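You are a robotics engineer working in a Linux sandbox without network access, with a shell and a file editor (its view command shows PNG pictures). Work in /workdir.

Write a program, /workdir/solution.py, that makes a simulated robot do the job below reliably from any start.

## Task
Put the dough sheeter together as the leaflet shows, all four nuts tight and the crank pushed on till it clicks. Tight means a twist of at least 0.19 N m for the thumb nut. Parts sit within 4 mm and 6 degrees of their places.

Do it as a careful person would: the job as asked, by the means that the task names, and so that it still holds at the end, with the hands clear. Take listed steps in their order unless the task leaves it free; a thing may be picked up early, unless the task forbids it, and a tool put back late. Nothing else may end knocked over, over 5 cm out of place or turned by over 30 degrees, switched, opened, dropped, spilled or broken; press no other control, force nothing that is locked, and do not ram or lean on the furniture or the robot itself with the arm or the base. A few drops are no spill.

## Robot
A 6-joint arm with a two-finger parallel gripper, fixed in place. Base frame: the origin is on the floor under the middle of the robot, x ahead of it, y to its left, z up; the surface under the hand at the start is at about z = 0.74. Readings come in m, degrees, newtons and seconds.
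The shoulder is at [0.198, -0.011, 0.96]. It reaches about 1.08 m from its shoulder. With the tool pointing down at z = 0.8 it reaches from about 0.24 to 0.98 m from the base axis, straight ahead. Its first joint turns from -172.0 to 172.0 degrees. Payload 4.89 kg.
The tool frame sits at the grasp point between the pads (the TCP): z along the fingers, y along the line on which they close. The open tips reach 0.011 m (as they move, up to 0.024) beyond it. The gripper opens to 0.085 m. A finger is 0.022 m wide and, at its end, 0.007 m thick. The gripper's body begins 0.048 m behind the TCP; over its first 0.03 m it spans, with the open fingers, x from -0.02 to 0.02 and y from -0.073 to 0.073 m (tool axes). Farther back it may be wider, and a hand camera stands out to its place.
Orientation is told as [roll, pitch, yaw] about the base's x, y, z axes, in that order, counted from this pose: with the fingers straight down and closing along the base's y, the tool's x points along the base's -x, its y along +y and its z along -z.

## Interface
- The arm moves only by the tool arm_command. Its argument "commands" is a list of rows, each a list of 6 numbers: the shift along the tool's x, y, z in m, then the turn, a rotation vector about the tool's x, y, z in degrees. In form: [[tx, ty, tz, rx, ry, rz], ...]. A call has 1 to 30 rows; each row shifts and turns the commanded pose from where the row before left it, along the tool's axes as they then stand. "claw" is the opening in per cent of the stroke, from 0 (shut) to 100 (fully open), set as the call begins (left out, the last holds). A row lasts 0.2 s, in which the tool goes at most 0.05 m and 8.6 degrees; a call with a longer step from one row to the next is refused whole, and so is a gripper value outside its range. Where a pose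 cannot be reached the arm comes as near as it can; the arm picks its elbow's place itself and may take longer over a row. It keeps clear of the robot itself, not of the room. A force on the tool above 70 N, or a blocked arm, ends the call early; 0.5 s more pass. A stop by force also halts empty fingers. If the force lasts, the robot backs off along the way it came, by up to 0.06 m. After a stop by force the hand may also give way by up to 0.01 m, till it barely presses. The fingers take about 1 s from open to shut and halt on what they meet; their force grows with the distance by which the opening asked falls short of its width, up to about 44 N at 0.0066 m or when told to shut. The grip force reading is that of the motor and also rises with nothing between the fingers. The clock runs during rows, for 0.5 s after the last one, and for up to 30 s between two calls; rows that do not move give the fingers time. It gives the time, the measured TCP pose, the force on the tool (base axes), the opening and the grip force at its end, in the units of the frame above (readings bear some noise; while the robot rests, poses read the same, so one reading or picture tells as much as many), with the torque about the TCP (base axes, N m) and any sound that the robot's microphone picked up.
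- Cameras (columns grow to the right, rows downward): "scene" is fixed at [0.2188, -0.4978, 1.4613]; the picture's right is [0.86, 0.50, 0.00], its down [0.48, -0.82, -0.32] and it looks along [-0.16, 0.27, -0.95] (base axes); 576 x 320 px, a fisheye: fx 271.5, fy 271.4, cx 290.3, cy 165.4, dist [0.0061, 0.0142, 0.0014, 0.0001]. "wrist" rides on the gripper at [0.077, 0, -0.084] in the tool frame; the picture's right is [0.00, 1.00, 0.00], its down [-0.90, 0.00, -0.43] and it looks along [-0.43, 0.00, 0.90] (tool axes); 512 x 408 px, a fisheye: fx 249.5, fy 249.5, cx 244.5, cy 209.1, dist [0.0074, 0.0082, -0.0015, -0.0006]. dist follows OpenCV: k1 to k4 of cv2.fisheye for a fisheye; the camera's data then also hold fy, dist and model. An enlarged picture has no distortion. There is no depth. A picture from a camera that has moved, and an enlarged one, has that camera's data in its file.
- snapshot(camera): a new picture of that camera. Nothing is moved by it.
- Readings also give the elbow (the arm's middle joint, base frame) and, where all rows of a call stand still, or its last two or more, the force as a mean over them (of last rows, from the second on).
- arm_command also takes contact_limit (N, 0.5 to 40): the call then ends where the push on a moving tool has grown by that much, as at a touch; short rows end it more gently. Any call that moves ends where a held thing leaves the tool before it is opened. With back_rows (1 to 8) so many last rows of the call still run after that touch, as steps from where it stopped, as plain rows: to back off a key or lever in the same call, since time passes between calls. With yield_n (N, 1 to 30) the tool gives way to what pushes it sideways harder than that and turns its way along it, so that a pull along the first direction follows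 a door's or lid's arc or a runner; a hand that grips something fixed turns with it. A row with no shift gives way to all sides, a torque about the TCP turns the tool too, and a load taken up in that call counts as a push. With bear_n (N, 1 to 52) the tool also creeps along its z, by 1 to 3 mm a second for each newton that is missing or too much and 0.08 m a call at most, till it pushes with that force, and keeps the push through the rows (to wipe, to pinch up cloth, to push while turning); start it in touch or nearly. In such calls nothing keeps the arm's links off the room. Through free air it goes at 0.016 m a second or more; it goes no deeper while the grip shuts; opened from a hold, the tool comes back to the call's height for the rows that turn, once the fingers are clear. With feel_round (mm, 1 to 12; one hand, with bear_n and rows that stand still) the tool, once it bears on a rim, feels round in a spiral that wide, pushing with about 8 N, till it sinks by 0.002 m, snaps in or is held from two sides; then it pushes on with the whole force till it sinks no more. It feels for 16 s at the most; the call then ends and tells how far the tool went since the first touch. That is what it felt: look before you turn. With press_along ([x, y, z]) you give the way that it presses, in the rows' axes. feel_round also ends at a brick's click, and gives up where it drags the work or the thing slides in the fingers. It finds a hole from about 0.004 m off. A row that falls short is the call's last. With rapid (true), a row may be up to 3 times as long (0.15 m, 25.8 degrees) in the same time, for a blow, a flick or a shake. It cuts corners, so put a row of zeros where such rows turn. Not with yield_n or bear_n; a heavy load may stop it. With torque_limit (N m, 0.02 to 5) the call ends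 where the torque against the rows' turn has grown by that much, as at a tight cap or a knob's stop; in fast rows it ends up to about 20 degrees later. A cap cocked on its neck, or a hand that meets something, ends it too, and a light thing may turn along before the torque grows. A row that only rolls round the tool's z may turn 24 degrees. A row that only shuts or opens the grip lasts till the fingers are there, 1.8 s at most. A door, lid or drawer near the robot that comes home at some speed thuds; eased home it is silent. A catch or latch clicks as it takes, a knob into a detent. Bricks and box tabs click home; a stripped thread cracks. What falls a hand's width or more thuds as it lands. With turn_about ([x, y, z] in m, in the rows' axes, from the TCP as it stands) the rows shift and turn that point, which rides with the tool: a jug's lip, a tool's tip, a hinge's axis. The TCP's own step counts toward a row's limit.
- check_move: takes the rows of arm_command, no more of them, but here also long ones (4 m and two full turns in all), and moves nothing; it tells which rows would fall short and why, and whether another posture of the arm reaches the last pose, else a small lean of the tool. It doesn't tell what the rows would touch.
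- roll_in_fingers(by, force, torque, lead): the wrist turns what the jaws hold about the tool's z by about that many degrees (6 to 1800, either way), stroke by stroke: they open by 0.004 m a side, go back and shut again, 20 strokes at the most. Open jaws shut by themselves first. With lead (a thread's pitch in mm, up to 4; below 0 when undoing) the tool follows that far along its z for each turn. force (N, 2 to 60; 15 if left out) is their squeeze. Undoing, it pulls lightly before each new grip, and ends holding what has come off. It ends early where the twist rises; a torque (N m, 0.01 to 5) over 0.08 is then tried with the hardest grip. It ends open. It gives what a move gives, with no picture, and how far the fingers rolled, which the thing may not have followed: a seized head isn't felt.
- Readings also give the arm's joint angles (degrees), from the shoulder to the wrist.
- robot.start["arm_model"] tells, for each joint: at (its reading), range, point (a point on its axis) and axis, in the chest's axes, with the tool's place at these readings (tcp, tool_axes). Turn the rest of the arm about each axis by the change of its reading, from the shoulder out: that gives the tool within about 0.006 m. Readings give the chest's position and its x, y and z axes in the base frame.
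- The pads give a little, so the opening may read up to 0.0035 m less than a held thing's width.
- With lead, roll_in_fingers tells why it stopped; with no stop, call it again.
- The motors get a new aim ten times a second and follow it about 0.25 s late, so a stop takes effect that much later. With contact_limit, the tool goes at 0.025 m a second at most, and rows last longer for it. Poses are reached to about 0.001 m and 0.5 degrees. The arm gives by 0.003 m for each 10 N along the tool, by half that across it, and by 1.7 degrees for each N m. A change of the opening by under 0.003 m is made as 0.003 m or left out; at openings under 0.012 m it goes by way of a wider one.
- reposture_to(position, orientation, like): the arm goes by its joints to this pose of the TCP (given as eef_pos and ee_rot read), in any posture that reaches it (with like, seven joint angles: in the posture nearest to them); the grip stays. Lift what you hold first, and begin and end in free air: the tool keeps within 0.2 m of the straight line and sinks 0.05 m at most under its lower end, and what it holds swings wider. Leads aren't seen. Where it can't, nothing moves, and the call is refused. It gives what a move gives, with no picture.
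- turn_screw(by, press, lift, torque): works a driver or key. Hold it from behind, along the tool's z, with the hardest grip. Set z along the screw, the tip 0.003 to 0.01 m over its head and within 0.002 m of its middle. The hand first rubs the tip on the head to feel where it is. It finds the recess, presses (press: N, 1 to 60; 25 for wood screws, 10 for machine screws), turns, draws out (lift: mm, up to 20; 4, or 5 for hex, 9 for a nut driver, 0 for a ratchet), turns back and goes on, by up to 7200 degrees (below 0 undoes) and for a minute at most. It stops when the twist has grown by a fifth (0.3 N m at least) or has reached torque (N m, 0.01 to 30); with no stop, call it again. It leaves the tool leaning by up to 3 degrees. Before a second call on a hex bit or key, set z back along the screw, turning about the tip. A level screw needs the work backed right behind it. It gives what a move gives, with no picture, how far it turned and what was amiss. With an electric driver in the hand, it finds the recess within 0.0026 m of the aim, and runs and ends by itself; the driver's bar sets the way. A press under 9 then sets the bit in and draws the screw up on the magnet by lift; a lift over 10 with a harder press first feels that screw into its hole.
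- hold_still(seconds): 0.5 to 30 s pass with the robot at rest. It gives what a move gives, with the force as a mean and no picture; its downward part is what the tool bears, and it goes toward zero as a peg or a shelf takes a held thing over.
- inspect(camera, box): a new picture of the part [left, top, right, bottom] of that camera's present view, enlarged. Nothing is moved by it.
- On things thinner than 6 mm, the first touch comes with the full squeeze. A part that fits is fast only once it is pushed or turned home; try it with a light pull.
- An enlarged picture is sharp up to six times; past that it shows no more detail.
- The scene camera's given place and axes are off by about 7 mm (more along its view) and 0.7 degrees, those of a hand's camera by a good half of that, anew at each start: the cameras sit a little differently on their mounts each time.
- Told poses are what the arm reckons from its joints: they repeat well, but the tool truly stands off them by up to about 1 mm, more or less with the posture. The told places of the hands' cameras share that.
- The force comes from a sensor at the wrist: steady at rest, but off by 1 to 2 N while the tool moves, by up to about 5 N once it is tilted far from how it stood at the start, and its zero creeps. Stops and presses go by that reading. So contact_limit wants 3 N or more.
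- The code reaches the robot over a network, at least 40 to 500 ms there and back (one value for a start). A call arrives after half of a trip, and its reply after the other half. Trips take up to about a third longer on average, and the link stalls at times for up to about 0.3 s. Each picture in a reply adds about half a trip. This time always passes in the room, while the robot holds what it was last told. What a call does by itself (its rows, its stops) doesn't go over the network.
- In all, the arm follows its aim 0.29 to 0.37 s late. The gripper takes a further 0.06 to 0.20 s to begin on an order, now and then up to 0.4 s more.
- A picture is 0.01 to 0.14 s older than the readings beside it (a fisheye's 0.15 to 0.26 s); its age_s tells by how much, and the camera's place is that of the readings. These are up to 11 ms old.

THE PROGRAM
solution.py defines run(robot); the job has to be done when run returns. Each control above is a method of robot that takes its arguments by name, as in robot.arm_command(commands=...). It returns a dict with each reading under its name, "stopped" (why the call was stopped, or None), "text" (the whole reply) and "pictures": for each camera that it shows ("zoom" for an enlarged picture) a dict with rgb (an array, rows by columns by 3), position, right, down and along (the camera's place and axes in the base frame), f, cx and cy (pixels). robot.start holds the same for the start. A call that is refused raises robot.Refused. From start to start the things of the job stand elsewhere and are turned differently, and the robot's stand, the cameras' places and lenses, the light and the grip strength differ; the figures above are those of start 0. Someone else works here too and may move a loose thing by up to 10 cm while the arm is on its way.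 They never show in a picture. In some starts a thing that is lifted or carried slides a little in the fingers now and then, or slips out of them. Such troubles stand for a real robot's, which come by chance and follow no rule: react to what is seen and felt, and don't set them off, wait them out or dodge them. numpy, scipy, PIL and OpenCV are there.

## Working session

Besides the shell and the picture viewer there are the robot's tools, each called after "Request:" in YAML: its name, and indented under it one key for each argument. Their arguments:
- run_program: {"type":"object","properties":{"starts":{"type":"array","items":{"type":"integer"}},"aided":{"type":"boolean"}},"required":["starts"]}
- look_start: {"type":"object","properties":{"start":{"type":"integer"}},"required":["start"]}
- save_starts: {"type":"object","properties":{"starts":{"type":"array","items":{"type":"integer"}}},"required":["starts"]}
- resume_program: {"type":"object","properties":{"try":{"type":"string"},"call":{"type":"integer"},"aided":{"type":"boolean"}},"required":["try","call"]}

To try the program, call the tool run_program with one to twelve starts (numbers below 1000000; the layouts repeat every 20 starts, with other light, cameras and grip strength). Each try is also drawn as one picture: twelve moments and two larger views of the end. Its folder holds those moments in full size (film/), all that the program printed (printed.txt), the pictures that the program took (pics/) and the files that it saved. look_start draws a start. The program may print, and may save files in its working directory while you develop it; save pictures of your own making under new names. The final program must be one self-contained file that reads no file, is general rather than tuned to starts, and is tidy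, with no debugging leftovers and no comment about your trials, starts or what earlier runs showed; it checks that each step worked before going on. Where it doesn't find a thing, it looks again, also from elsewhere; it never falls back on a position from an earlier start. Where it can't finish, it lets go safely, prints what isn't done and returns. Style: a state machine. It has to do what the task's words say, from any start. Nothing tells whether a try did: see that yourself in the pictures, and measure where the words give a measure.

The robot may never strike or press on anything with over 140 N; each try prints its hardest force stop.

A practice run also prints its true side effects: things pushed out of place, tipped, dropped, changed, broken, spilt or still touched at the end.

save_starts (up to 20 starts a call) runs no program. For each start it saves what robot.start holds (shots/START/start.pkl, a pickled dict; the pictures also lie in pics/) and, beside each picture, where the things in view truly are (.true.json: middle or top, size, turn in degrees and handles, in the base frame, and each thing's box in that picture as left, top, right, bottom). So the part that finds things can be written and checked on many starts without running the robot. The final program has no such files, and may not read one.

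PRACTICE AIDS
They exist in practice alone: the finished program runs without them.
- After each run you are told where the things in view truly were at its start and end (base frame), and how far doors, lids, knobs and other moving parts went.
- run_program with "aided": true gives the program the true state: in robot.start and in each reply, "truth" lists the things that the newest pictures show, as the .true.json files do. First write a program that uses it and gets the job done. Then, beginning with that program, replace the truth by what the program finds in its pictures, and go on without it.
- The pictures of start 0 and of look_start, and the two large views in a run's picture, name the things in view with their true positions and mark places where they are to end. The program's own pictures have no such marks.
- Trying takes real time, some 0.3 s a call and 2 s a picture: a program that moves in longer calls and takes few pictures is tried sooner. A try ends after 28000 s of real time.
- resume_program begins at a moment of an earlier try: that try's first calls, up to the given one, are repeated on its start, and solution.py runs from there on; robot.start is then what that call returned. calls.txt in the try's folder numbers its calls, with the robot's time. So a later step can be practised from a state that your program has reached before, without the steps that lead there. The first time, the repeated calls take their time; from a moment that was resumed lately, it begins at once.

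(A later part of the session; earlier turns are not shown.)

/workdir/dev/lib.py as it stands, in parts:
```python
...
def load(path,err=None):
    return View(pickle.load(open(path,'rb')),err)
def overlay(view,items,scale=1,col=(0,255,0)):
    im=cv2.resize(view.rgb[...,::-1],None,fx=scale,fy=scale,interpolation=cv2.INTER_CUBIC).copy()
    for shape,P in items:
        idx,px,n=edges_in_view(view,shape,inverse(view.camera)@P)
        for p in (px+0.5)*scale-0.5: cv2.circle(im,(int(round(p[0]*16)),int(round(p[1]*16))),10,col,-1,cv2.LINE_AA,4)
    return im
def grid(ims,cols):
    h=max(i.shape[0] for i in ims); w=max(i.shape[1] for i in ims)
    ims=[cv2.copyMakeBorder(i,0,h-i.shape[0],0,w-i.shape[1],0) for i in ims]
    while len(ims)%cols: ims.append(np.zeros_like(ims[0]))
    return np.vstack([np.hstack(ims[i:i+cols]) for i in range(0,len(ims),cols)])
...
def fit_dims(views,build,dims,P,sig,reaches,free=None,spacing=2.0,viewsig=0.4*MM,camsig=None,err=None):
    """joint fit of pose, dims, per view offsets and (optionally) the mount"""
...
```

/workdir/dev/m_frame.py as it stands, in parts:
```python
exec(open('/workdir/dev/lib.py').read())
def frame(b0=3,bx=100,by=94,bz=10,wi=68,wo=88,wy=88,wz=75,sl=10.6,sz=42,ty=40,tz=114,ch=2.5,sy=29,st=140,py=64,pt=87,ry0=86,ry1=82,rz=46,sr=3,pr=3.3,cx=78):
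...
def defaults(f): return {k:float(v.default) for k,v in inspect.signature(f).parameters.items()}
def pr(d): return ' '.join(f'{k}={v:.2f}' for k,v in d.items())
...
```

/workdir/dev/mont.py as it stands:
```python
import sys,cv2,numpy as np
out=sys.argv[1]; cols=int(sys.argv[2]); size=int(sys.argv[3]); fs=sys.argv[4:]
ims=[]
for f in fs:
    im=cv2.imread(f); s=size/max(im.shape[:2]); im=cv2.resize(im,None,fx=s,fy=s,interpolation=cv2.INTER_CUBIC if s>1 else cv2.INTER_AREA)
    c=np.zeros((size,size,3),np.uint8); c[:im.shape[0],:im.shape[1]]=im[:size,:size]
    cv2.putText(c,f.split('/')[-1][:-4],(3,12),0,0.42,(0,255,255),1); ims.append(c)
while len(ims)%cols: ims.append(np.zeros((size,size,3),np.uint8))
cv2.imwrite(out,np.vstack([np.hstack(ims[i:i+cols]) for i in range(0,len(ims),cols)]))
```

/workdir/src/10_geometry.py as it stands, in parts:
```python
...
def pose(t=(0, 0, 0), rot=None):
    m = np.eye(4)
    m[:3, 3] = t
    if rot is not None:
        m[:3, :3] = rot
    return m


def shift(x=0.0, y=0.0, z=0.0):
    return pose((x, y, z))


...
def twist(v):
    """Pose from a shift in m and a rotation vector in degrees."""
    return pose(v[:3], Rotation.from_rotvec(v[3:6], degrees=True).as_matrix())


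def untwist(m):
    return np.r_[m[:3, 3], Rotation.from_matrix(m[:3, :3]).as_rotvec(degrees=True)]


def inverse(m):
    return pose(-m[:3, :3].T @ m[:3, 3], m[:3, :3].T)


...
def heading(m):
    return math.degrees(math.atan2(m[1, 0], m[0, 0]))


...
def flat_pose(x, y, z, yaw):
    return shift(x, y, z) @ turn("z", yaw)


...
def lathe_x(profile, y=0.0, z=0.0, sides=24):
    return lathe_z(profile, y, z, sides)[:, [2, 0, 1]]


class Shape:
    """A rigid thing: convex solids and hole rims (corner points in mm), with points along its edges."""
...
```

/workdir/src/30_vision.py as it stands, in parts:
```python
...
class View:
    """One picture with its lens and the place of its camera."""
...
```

View /workdir/pics/m.png

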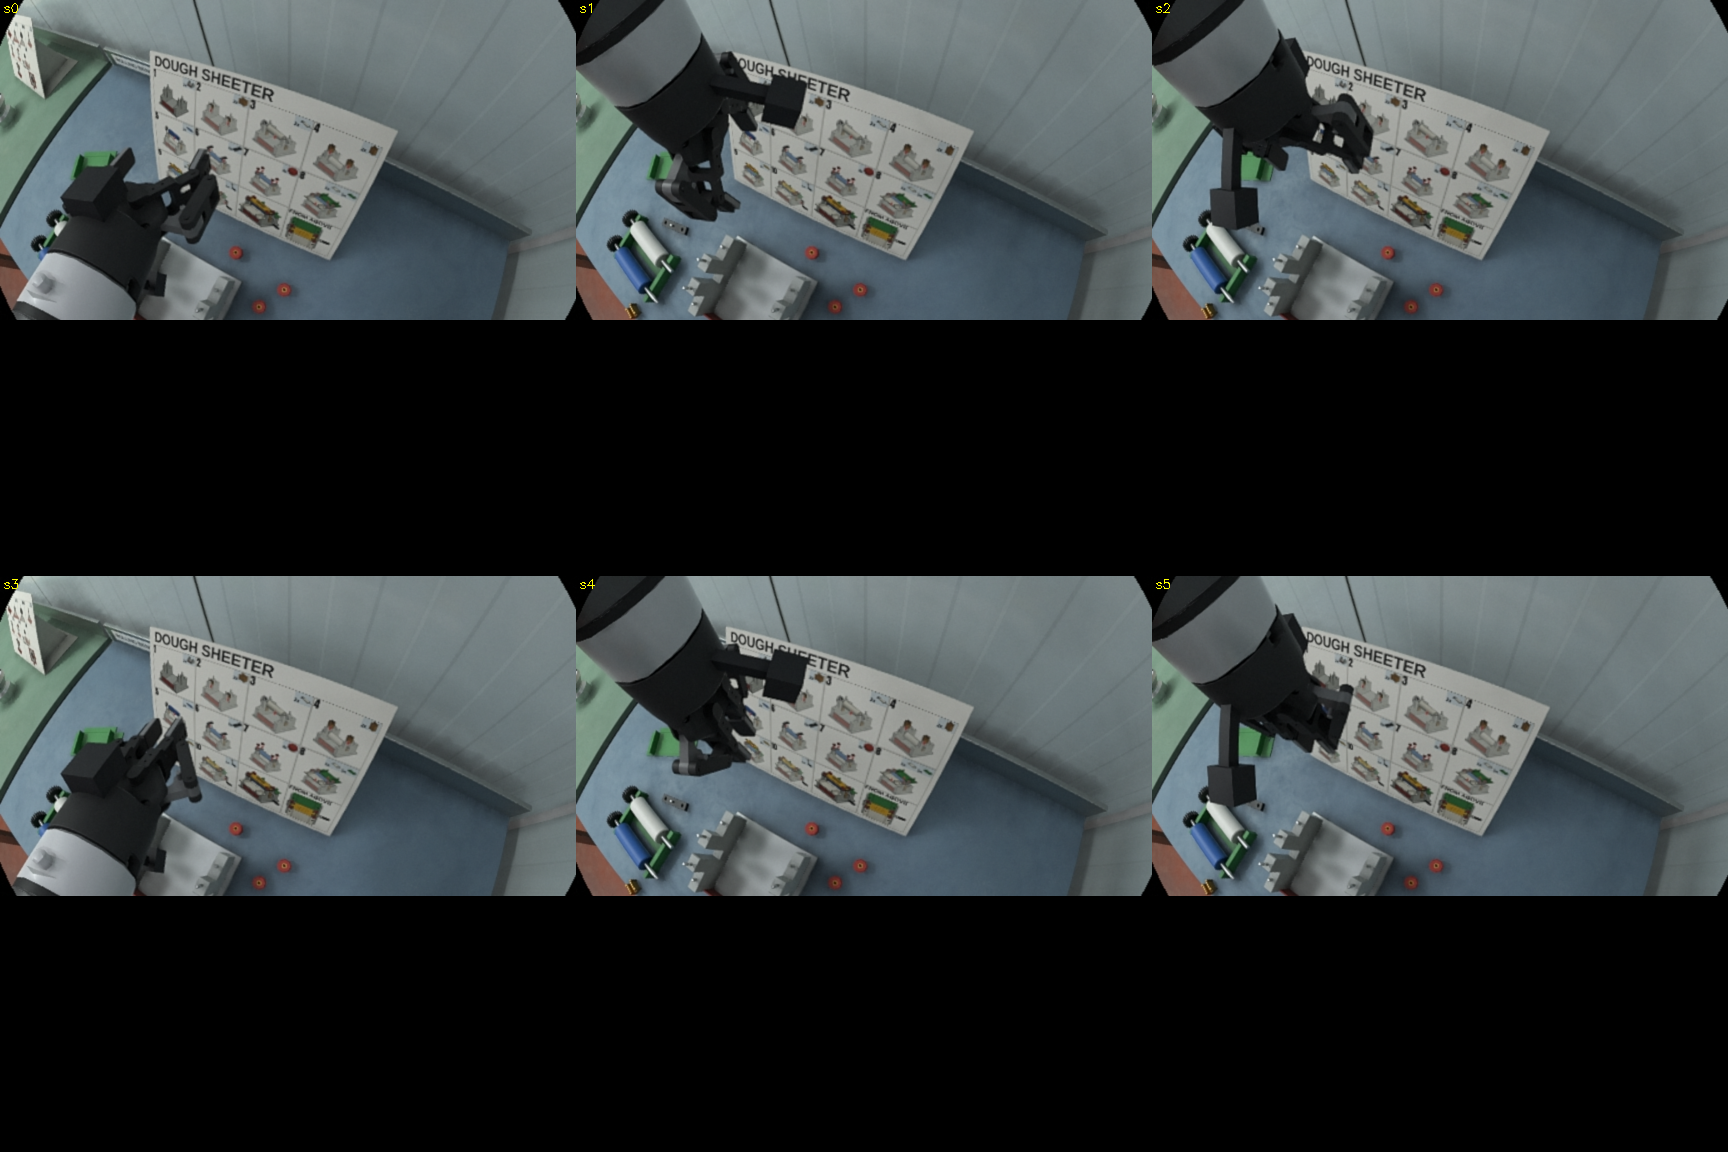

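View /workdir/pics/m2.png

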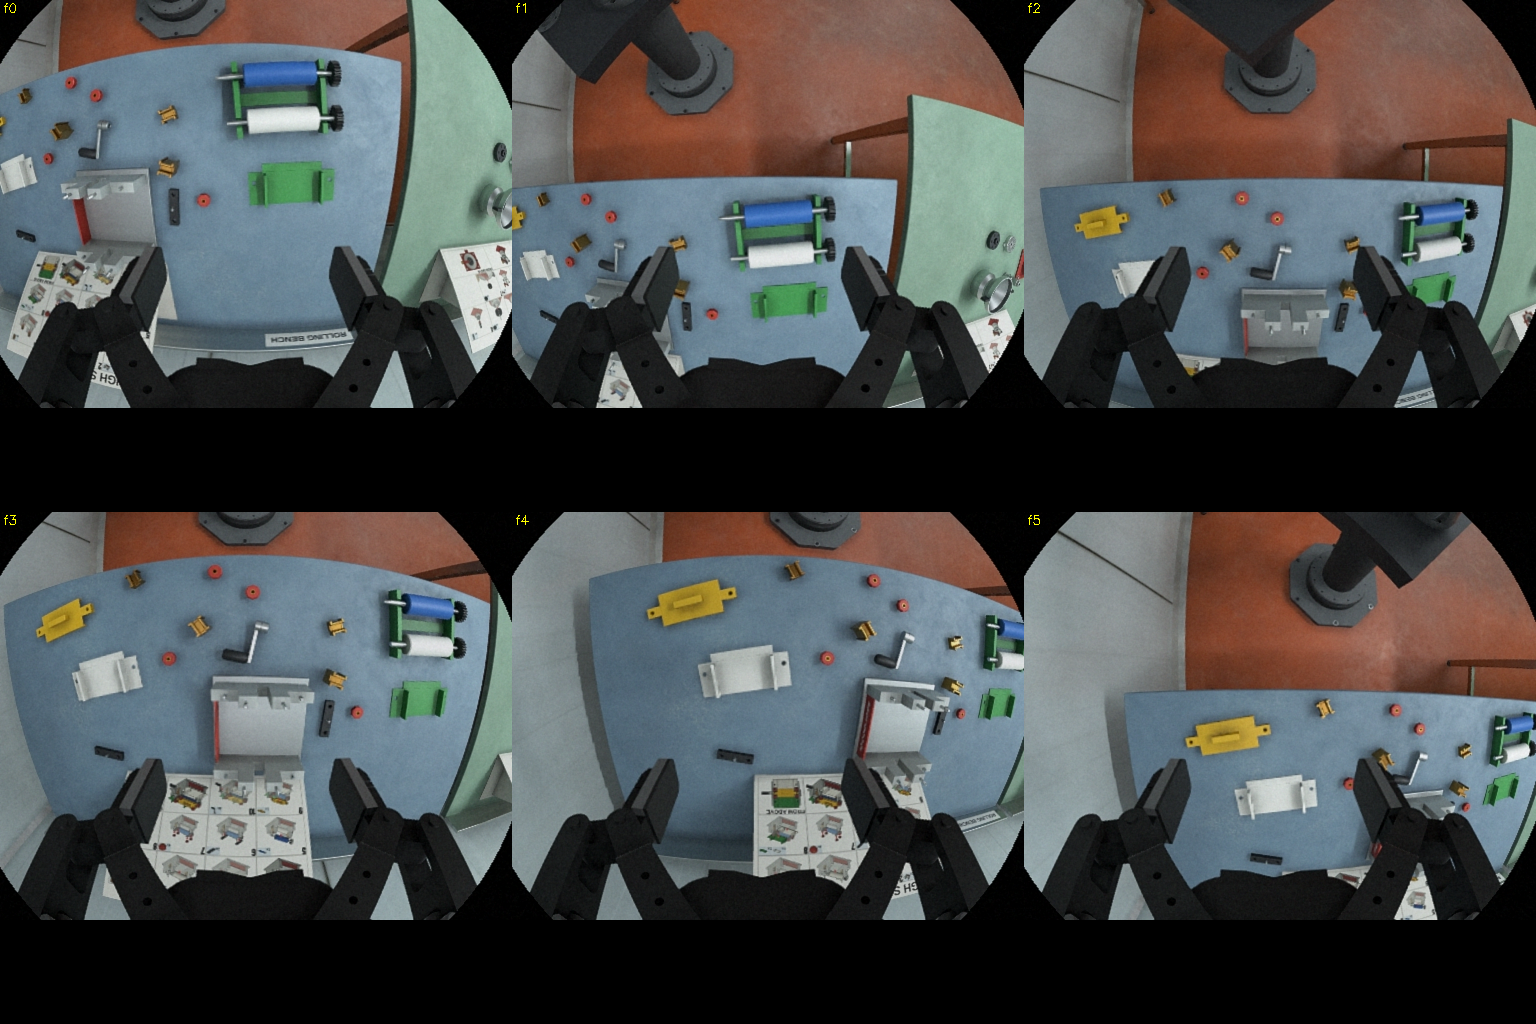

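View /workdir/pics/m3.png

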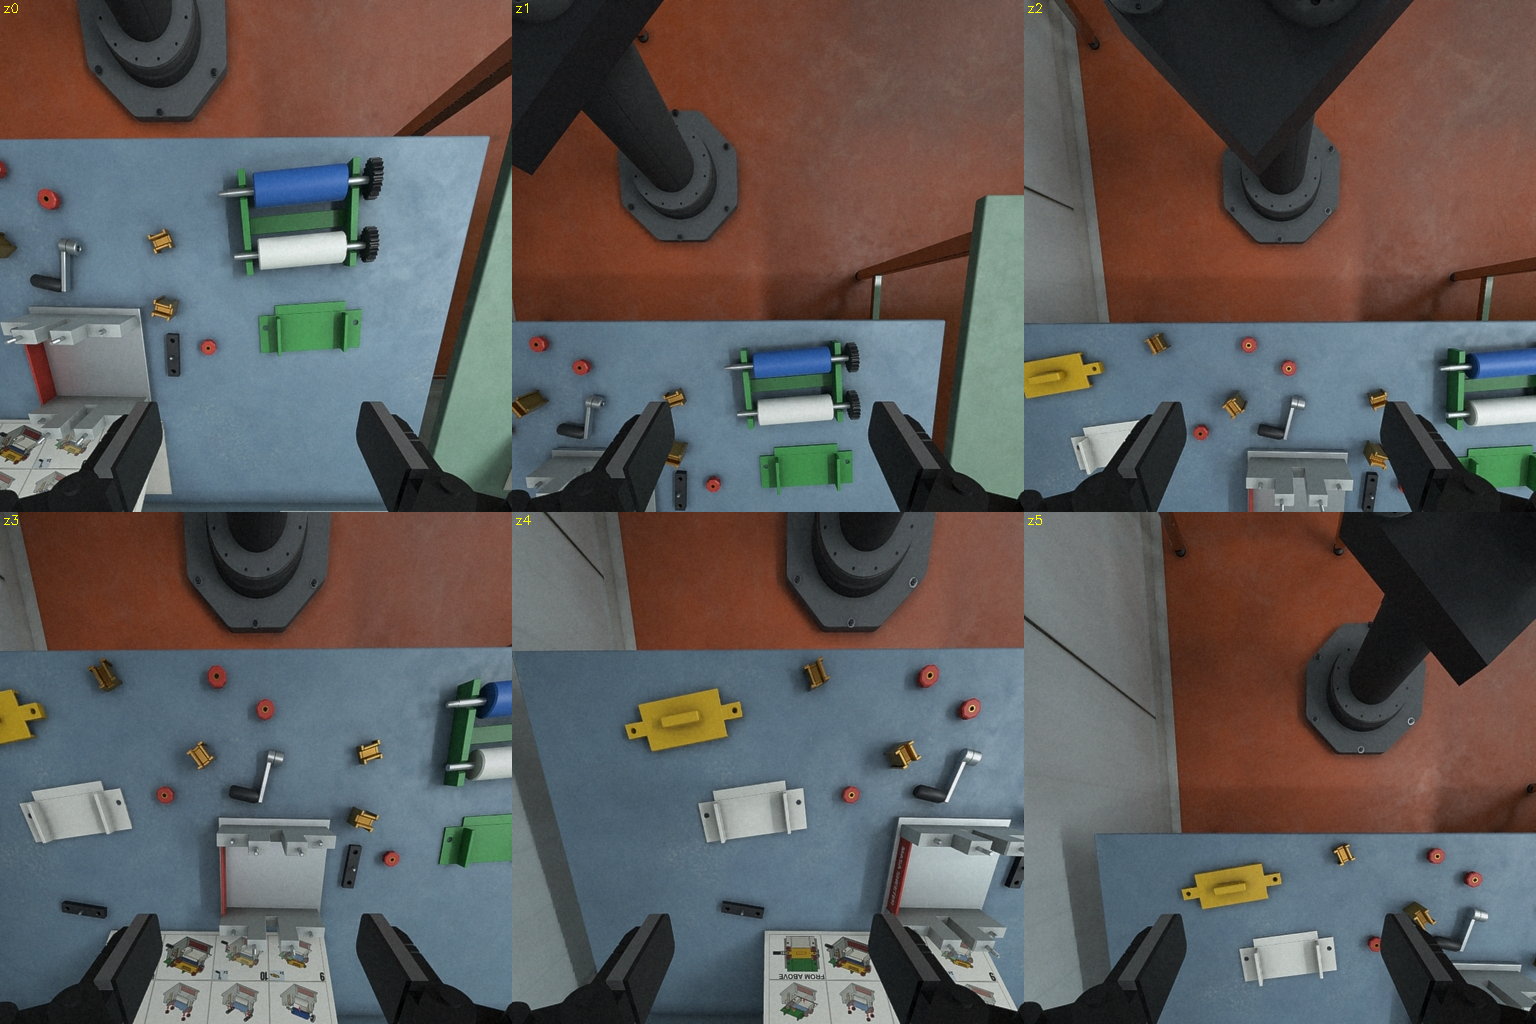

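```bash
cd /workdir; mkdir -p sv; for s in $(seq 0 19); do d=$(ls -d runs/00[78]_start$s); mkdir -p sv/$s; cp $d/[fz][0-5].* $d/truth.json sv/$s/; done
cat > dev/t1.py <<'E'
exec(open('/workdir/dev/lib.py').read())
ims=[]
for s in range(20):
    for k in range(6):
        p=pickle.load(open(f'/workdir/sv/{s}/f{k}.pkl','rb'))
        u=(p['p'][0]-p['p'][1])*.7071; v=(p['p'][0]+p['p'][1])*.7071
        if abs(u-.72)<.02 and abs(v)<.02:
            im=p['rgb'][...,::-1].copy(); cv2.putText(im,str(s),(3,16),0,0.6,(0,255,255),2); ims.append(im)
cv2.imwrite('/workdir/pics/m.png',grid(ims[:12],4));cv2.imwrite('/workdir/pics/m2.png',grid(ims[12:],4))
E
python3 dev/t1.py; python3 - <<'E'
import json
for s in (0,2,17):
    T=json.load(open(f'/workdir/sv/{s}/truth.json'))
    print(s,[(t['name'],t['centre'],t['size'],t['yaw']) for t in T if not any(k in t['name'] for k in ('block','nut','bar','table'))])
E
```

```text
0 [('sheeter frame', [0.435, -0.435, 0.811], [0.2, 0.188, 0.142], -135.0), ('white roller', [0.59, -0.154, 0.771], [0.046, 0.046, 0.206], -49.0), ('blue roller', [0.53, -0.095, 0.771], [0.046, 0.046, 0.22], -49.0), ('finger guard', [0.072, -0.566, 0.756], [0.176, 0.064, 0.032], 55.0)]
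2 [('sheeter frame', [0.611, -0.574, 0.811], [0.2, 0.188, 0.142], -46.0), ('white roller', [0.735, -0.186, 0.771], [0.046, 0.046, 0.206], -40.0), ('blue roller', [0.667, -0.136, 0.771], [0.046, 0.046, 0.22], -40.0), ('finger guard', [0.13, -0.708, 0.756], [0.176, 0.064, 0.032], 55.0)]
17 [('sheeter frame', [0.588, -0.49, 0.811], [0.2, 0.188, 0.142], -148.0), ('white roller', [0.789, -0.158, 0.771], [0.046, 0.046, 0.206], -29.0), ('blue roller', [0.711, -0.124, 0.771], [0.046, 0.046, 0.22], -29.0), ('finger guard', [0.159, -0.695, 0.756], [0.176, 0.064, 0.032], -147.0)]
```

View /workdir/pics/m.png

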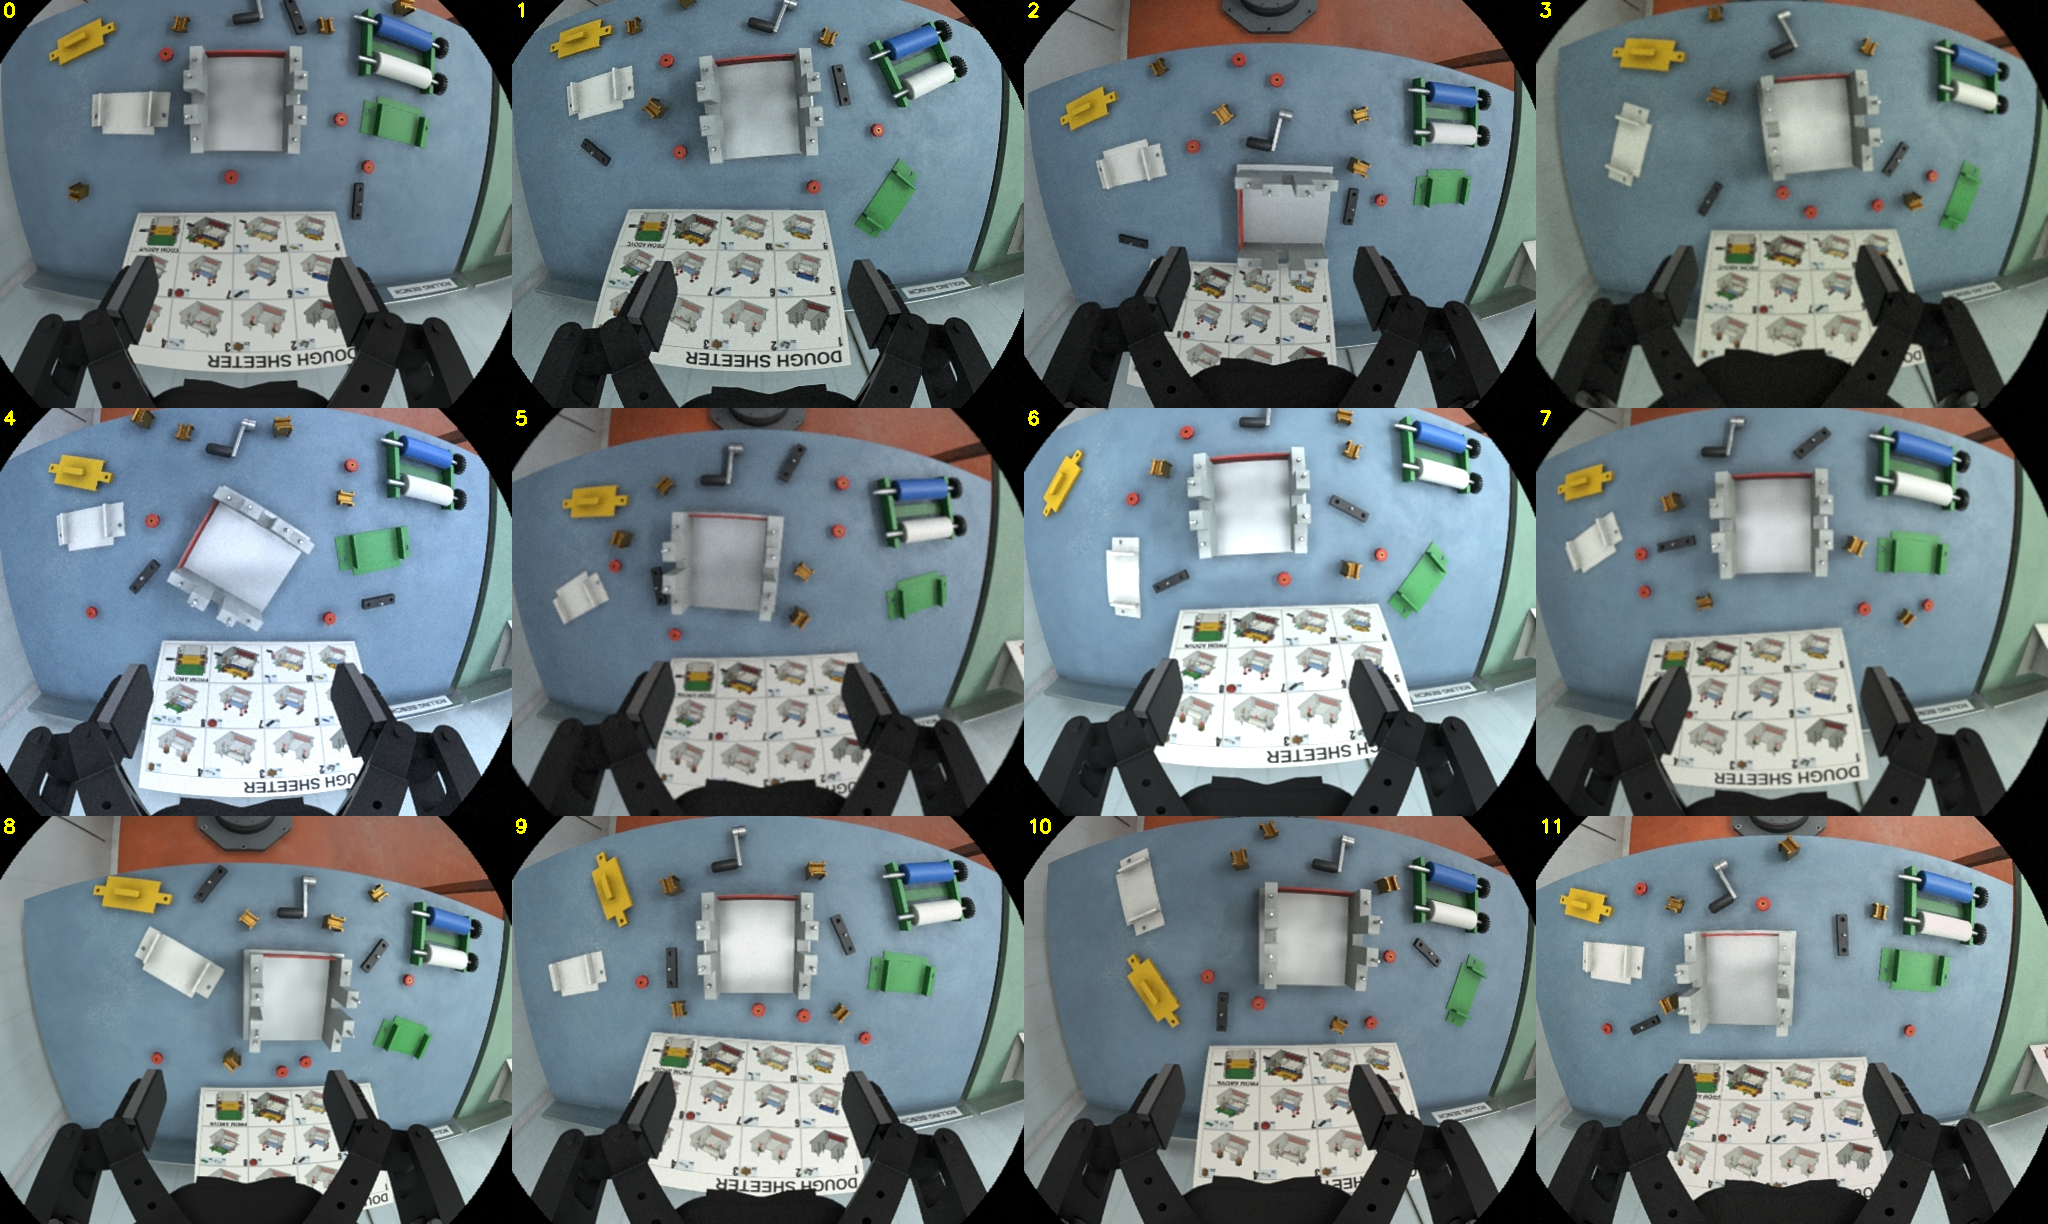

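View /workdir/pics/m2.png

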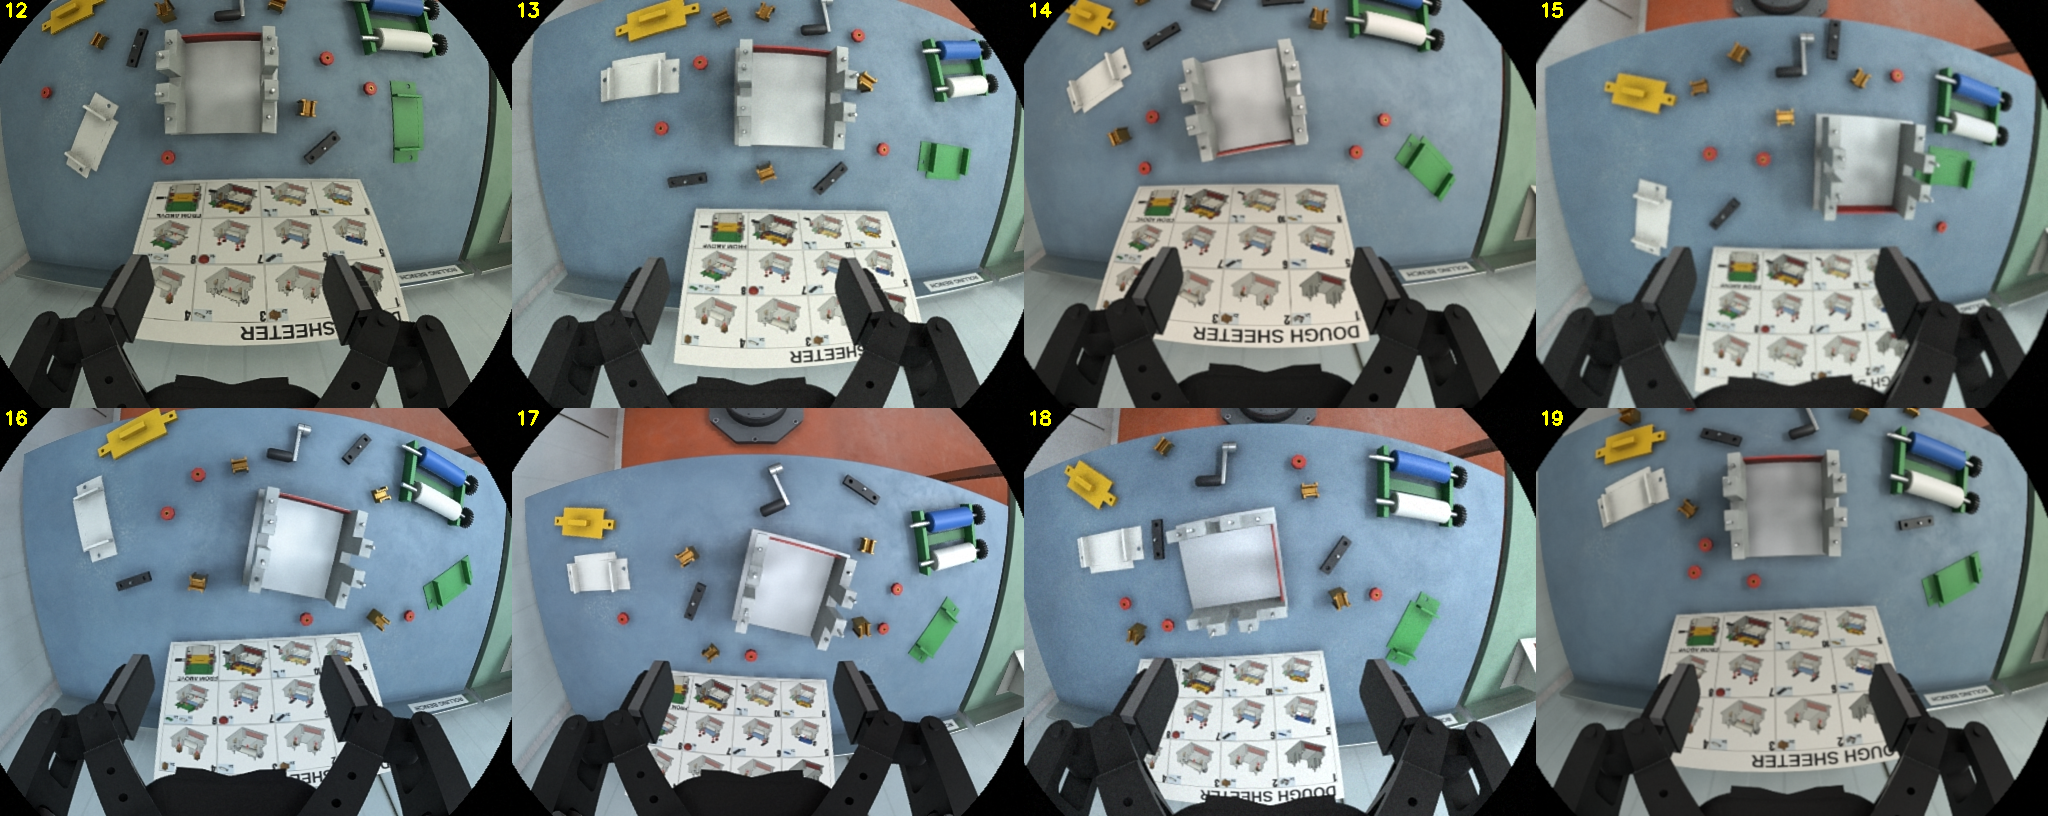

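```bash
cd /workdir; cat > dev/t1.py <<'E'
exec(open('/workdir/dev/lib.py').read())
for s in range(20):
    M=[]
    for k in range(6):
        p=pickle.load(open(f'/workdir/sv/{s}/f{k}.pkl','rb'))
        v=View(p); M.append(untwist(inverse(MOUNT)@inverse(pose(p['p'],p['R']))@v.told))
    m=MOUNT@twist(np.mean(M,0))
    print(s,m[:3,3]*1000,np.mean(M,0)[3:].round(1),np.std(M,0).round(4),round(p['f'],1),round(p['cx'],1),round(p['cy'],1),p['rgb'].shape)
st=pickle.load(open('/workdir/shots/3/start.pkl','rb'))
print([k for k in st]); print(st['arm_model']); print(st['text'])
E
python3 dev/t1.py
```

```text
0 [ 76.6777  -0.3501 -84.7055] [-0.1 -0.   0. ] [0.0002 0.0004 0.0004 0.1178 0.0622 0.062 ] 249.5 244.5 209.1 (408, 512, 3)
1 [ 77.0819  -0.32   -84.4366] [-0. -0. -0.] [0.0005 0.0004 0.0002 0.0914 0.0644 0.0203] 249.5 244.5 209.1 (408, 512, 3)
2 [ 77.0427  -0.0418 -84.6869] [-0. -0.  0.] [0.0005 0.0005 0.0003 0.1065 0.0965 0.0729] 249.5 244.5 209.1 (408, 512, 3)
3 [ 76.6873  -0.5176 -84.7399] [-0.   0.1  0.1] [0.0003 0.0004 0.0002 0.095  0.0396 0.0669] 249.5 244.5 209.1 (408, 512, 3)
4 [ 76.7027  -0.4807 -84.6093] [-0.   0.   0.1] [0.0004 0.0001 0.0002 0.0894 0.039  0.0486] 249.5 244.5 209.1 (408, 512, 3)
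5 [ 76.6009   0.3086 -84.6533] [0. 0. 0.] [0.0002 0.0002 0.     0.0915 0.079  0.0694] 249.5 244.5 209.1 (408, 512, 3)
6 [ 77.1159  -0.3503 -84.4945] [-0.1  0.   0. ] [0.0002 0.0004 0.0003 0.0863 0.0811 0.0379] 249.5 244.5 209.1 (408, 512, 3)
7 [ 76.6069   0.2469 -84.567 ] [ 0.1 -0.   0. ] [0.0005 0.0003 0.0002 0.0767 0.0675 0.0655] 249.5 244.5 209.1 (408, 512, 3)
8 [ 76.6715   0.4857 -84.465 ] [-0. -0. -0.] [0.0004 0.0007 0.0001 0.1508 0.0842 0.0412] 249.5 244.5 209.1 (408, 512, 3)
9 [ 77.0943  -0.1446 -84.628 ] [ 0. -0. -0.] [0.0002 0.0004 0.0001 0.1002 0.1    0.0638] 249.5 244.5 209.1 (408, 512, 3)
10 [ 76.7628   0.315  -84.4408] [-0.  -0.1 -0. ] [0.0005 0.0005 0.0001 0.0991 0.0854 0.08  ] 249.5 244.5 209.1 (408, 512, 3)
11 [ 76.4796  -0.0786 -84.4813] [-0.  -0.1  0. ] [0.0006 0.0006 0.0002 0.0811 0.0157 0.0524] 249.5 244.5 209.1 (408, 512, 3)
12 [ 77.0577  -0.1996 -84.3993] [-0.1 -0.1  0. ] [0.0006 0.0005 0.0002 0.1485 0.1069 0.037 ] 249.5 244.5 209.1 (408, 512, 3)
13 [ 76.6329  -0.3377 -84.5886] [-0.1 -0.  -0.1] [0.0003 0.0002 0.0001 0.0348 0.0494 0.0779] 249.5 244.5 209.1 (408, 512, 3)
14 [ 76.2153   0.0478 -84.6558] [-0.1 -0.1 -0. ] [0.0007 0.0003 0.0002 0.0873 0.0879 0.0291] 249.5 244.5 209.1 (408, 512, 3)
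15 [ 76.8492  -0.3079 -84.485 ] [-0.   0.1 -0. ] [0.0006 0.0006 0.0002 0.117  0.039  0.0587] 249.5 244.5 209.1 (408, 512, 3)
16 [ 76.5567   0.0204 -84.6776] [ 0.   0.1 -0.1] [0.0002 0.0004 0.0002 0.1182 0.07   0.0447] 249.5 244.5 209.1 (408, 512, 3)
17 [ 77.1312  -0.0731 -84.4533] [-0.1 -0.1 -0. ] [0.0005 0.0005 0.0002 0.1045 0.0868 0.062 ] 249.5 244.5 209.1 (408, 512, 3)
18 [ 76.6856  -0.0197 -84.6838] [-0.  -0.1 -0.1] [0.0004 0.0005 0.0001 0.0937 0.0632 0.0697] 249.5 244.5 209.1 (408, 512, 3)
19 [ 76.845   -0.6281 -84.5921] [-0.1  0.1  0.1] [0.0004 0.0004 0.0002 0.1246 0.103  0.1733] 249.5 244.5 209.1 (408, 512, 3)
['stopped', 'text', 'time_s', 'eef_pos', 'ee_rot', 'wrist_force', 'moment', 'width', 'grasp_force', 'joint angles', 'elbow', 'chest position', 'chest axes', 'pictures', 'arm_model']
{'at': [-86.38, 13.27, 0.0, 90.75, 104.05, 90.0, -86.36], 'range': [[-170.0, 170.0], [-95.0, 112.0], [0.0, 0.0], [2.0, 164.0], [-66.0, 273.0], [-170.0, 170.0], [-175.0, 175.0]], 'point': [[0.06, 0.0, 0.0], [0.1977, 0.0087, 0.0], [0.1977, 0.0087, 0.0], [0.0731, -0.0969, 0.4136], [0.0972, -0.4765, 0.3187], [0.2239, -0.4685, 0.3187], [0.2302, -0.5683, 0.2187]], 'axis': [[0.0, 0.0, 1.0], [0.998, 0.0631, 0.0], [0.0, 0.0, 0.0], [0.998, 0.0631, 0.0], [-0.998, -0.0631, 0.0], [-0.0631, 0.998, -0.0005], [0.0, -0.0005, -1.0]], 'slides': [False, False, False, False, False, False, False], 'tcp': [0.2302, -0.5684, 0.0767], 'tool_axes': [[-1.0, 0.0004, 0.0], [0.0004, 1.0, -0.0005], [0.0, -0.0005, -1.0]]}
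time_s: 0.0
eef_pos: [0.2302, -0.5684, 1.0367]
ee_rot: [0.0, 0.0, 0.0]
wrist_force: [0.0, 0.0, 0.0]
moment: [0.0, 0.0, 0.0]
width: 0.0852
grasp_force: 0.0
joint angles: [-86.4, 13.3, 0.0, 90.7, 104.1, 90.0, -86.4]
elbow: [0.073, -0.0969, 1.374]
chest position: [0.0001, -0.0001, 0.96]
chest axes: [[1.0, 0.0, 0.0], [0.0, 1.0, 0.0], [0.0, 0.0, 1.0]]
```

```bash
cd /workdir; grep -h -o '"name": "[a-z ]*"' shots/*/pics/*.true.json | sort | uniq -c; python3 - <<'E'
import json,glob
seen=set()
for f in glob.glob('/workdir/shots/*/pics/*.true.json'):
    d=json.load(open(f)); T=d if isinstance(d,list) else d.get('things',d)
    for t in T:
        if t['name'] not in seen: seen.add(t['name']); print(t)
E
python3 dev/mont.py pics/m.png 4 512 runs/005_start19/rol0{0,1,2,3}.png runs/006_start19/fing{100,033}.png runs/006_start19/crank0{0,3}.png
```

```text
     40 "name": "blue roller"
     80 "name": "clamp bar"
     40 "name": "finger guard"
     40 "name": "green dough table"
      2 "name": "roller rest"
      2 "name": "sheeter crank"
     40 "name": "sheeter frame"
     80 "name": "short bearing block"
     80 "name": "tall bearing block"
    156 "name": "thumb nut"
     40 "name": "white dough table"
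     40 "name": "white roller"
{'name': 'sheeter frame', 'centre': [0.514, -0.413, 0.811], 'size': [0.2, 0.188, 0.142], 'yaw': -128.0, 'tilt': 0, 'foot_top_z': [0.74, 0.882], 'box': [251, 229, 382, 348]}
{'name': 'short bearing block', 'centre': [0.476, -0.226, 0.752], 'size': [0.028, 0.028, 0.024], 'yaw': -69.0, 'tilt': 0, 'foot_top_z': [0.74, 0.764], 'box': [386, 256, 404, 276]}
{'name': 'tall bearing block', 'centre': [0.781, -0.362, 0.763], 'size': [0.028, 0.028, 0.047], 'yaw': -119.0, 'tilt': 0, 'foot_top_z': [0.74, 0.787], 'box': [307, 344, 325, 364]}
{'name': 'clamp bar', 'centre': [0.686, -0.334, 0.751], 'size': [0.02, 0.08, 0.023], 'yaw': -166.0, 'tilt': 0, 'foot_top_z': [0.74, 0.763]}
{'name': 'white roller', 'centre': [0.702, -0.087, 0.771], 'size': [0.046, 0.046, 0.206], 'yaw': -46.0, 'tilt': 90, 'foot_top_z': [0.745, 0.797]}
{'name': 'blue roller', 'centre': [0.638, -0.032, 0.771], 'size': [0.046, 0.046, 0.22], 'yaw': -46.0, 'tilt': 90, 'foot_top_z': [0.745, 0.797], 'box': [415, 286, 452, 335]}
{'name': 'green dough table', 'centre': [0.899, -0.242, 0.753], 'size': [0.176, 0.084, 0.026], 'yaw': -60.0, 'tilt': 0, 'foot_top_z': [0.74, 0.766]}
{'name': 'white dough table', 'centre': [0.257, -0.71, 0.753], 'size': [0.176, 0.084, 0.026], 'yaw': -68.0, 'tilt': 0, 'foot_top_z': [0.74, 0.766], 'box': [104, 120, 210, 201]}
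{'name': 'finger guard', 'centre': [0.161, -0.535, 0.756], 'size': [0.176, 0.064, 0.032], 'yaw': -150.0, 'tilt': 0, 'foot_top_z': [0.74, 0.772], 'box': [223, 51, 302, 157]}
{'name': 'thumb nut', 'centre': [0.733, -0.428, 0.749], 'size': [0.026, 0.026, 0.018], 'yaw': -133.0, 'tilt': 0, 'foot_top_z': [0.74, 0.758], 'box': [290, 339, 301, 349]}
{'name': 'sheeter crank', 'centre': [0.4, -0.279, 0.751], 'size': [0.087, 0.022, 0.072], 'yaw': -54.0, 'tilt': 90, 'foot_top_z': [0.74, 0.762], 'box': [62, 53, 119, 93]}
{'name': 'roller rest', 'centre': [0.661, -0.066, 0.757], 'size': [0.166, 0.14, 0.034], 'yaw': -145.0, 'tilt': 0, 'foot_top_z': [0.74, 0.774], 'box': [147, 135, 260, 247]}
```

View /workdir/pics/m.png

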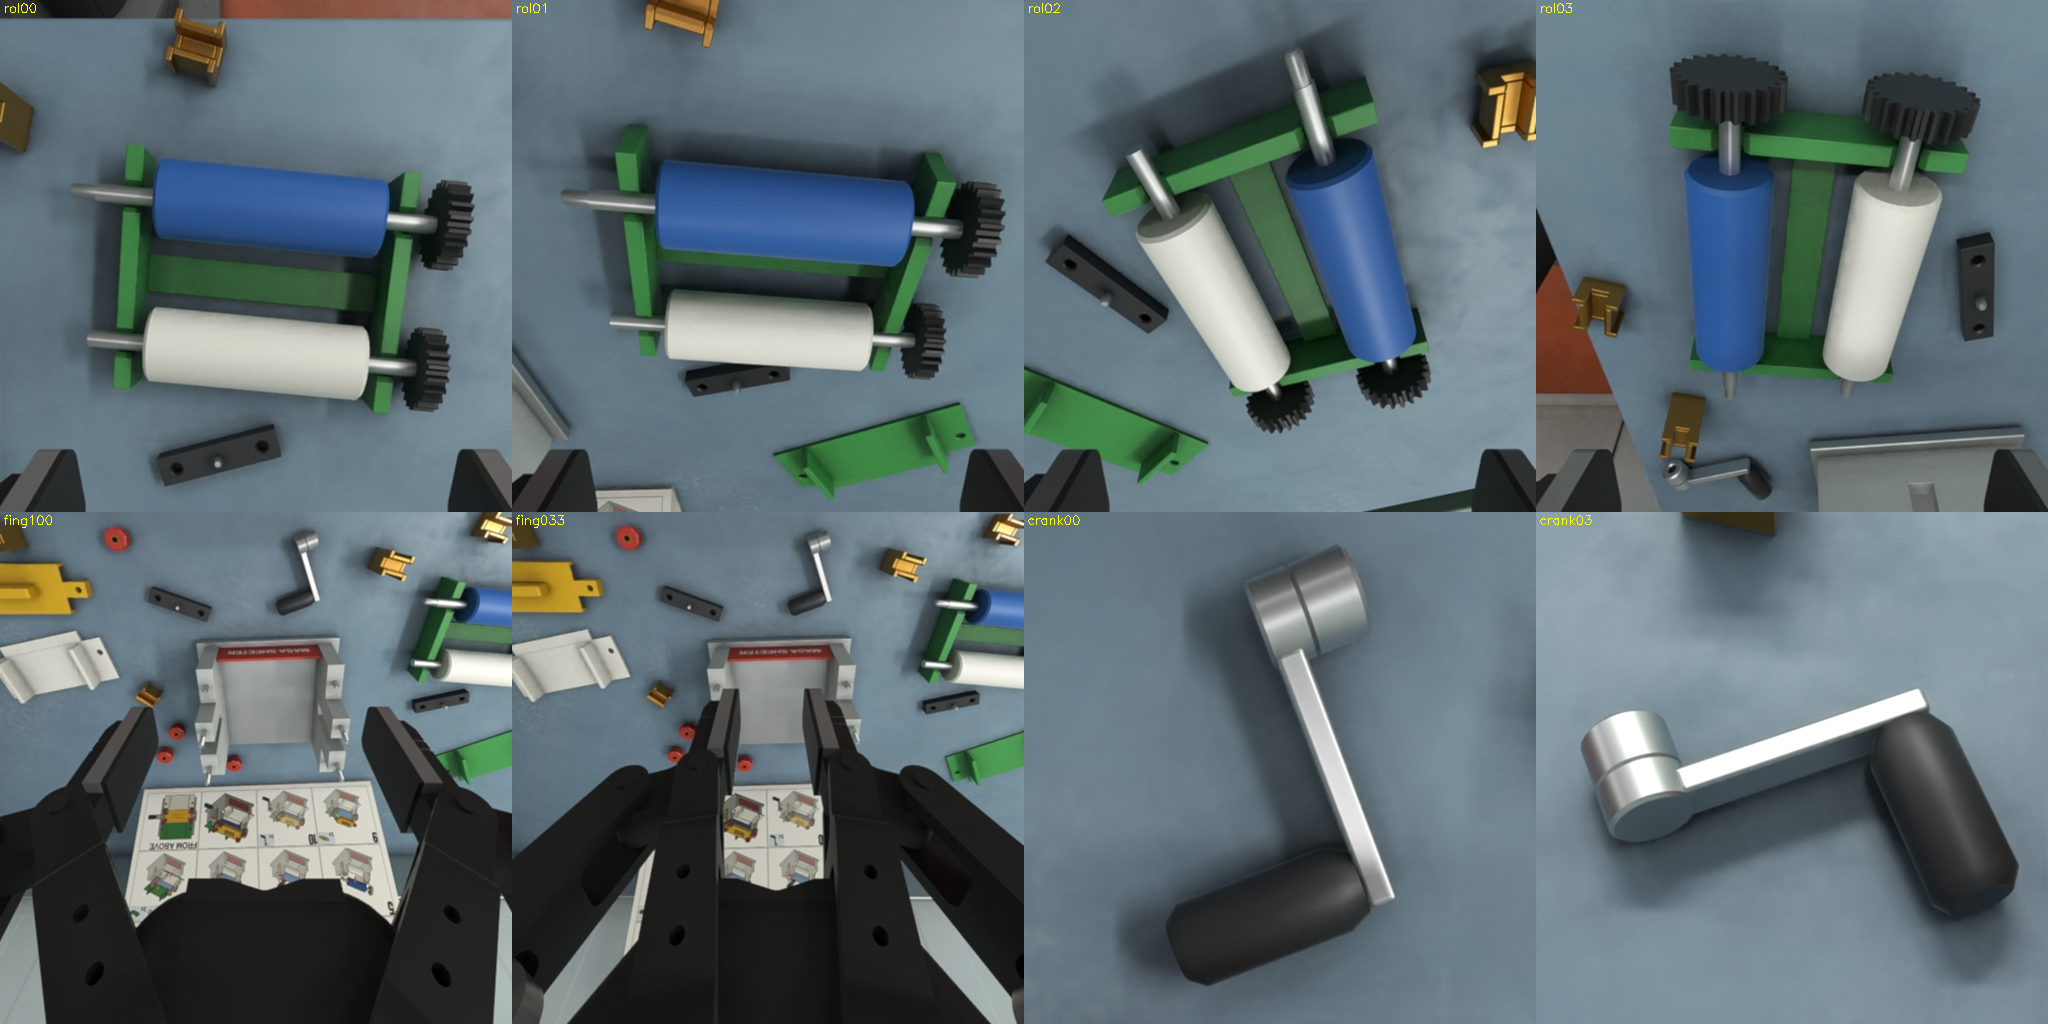

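```bash
cd /workdir; cat > dev/t1.py <<'E'
exec(open('/workdir/dev/m_frame.py').read().split("if __name__")[0])
err=np.array([-0.0016,-0.0017,0.0039,0.02,-0.183,-0.015])
def rack(x0=73,x1=83,y=70,h=34,sy=15,sz=4,n=42,nw=8,nz=26):
    S=[box(-x0,x0,-sy,sy,0,sz)]
    for s in (-1,1):
        S.append(box(s*x0,s*x1,-y,y,0,nz)); S.append(box(s*x0,s*x1,-n+nw,n-nw,nz,h))
        for t in (-1,1): S.append(box(s*x0,s*x1,t*(n+nw),t*y,nz,h))
    return S,[]
V=[load(f,twist(err)) for f in sorted(glob.glob('/workdir/runs/005_start19/rol0*.pkl'))]
roll=Shape([lathe_x([(-63,22),(63,22)]),lathe_x([(-106,24),(-95,24)]),lathe_x([(-100,5),(100,5)])])
for v in V: v.occluders=[(roll,flat_pose(.542,-.117,.771,-140)@shift(-.004)),(roll,flat_pose(.601,-.178,.771,-140)@shift(.003))]
P=flat_pose(.572,-.147,.74,-140)
d=defaults(rack)
P,d,_,off,q=fit_dims(V,rack,d,P,[.003,.003,0,0,0,2],np.array([5,4,3,2])*MM,err=err,free=[])
P,d,_,off,q=fit_dims(V,rack,d,P,[.003,.003,0,0,0,2],np.array([4,3,2,1.5,1])*MM,err=err)
print(q,pr(d),P[:3,3],heading(P))
ims=[overlay(V[i],[(Shape(*rack(**d)),P)],1,(255,0,255)) for i in (0,2)]
# leaflet corners from the scene camera and wrist
V=[load(f'/workdir/sv/19/{c}{k}.pkl',twist(err)) for c in 'f' for k in (1,2,5)]
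ims+=[v.rgb[...,::-1] for v in V]
cv2.imwrite('/workdir/pics/m.png',grid(ims,3))
E
python3 dev/t1.py
```

```text
0.8540748778130232 x0=73.19 x1=83.19 y=69.73 h=32.93 sy=11.98 sz=4.74 n=42.13 nw=8.77 nz=24.09 [ 0.5719 -0.1483  0.74  ] -140.4383878493227
```

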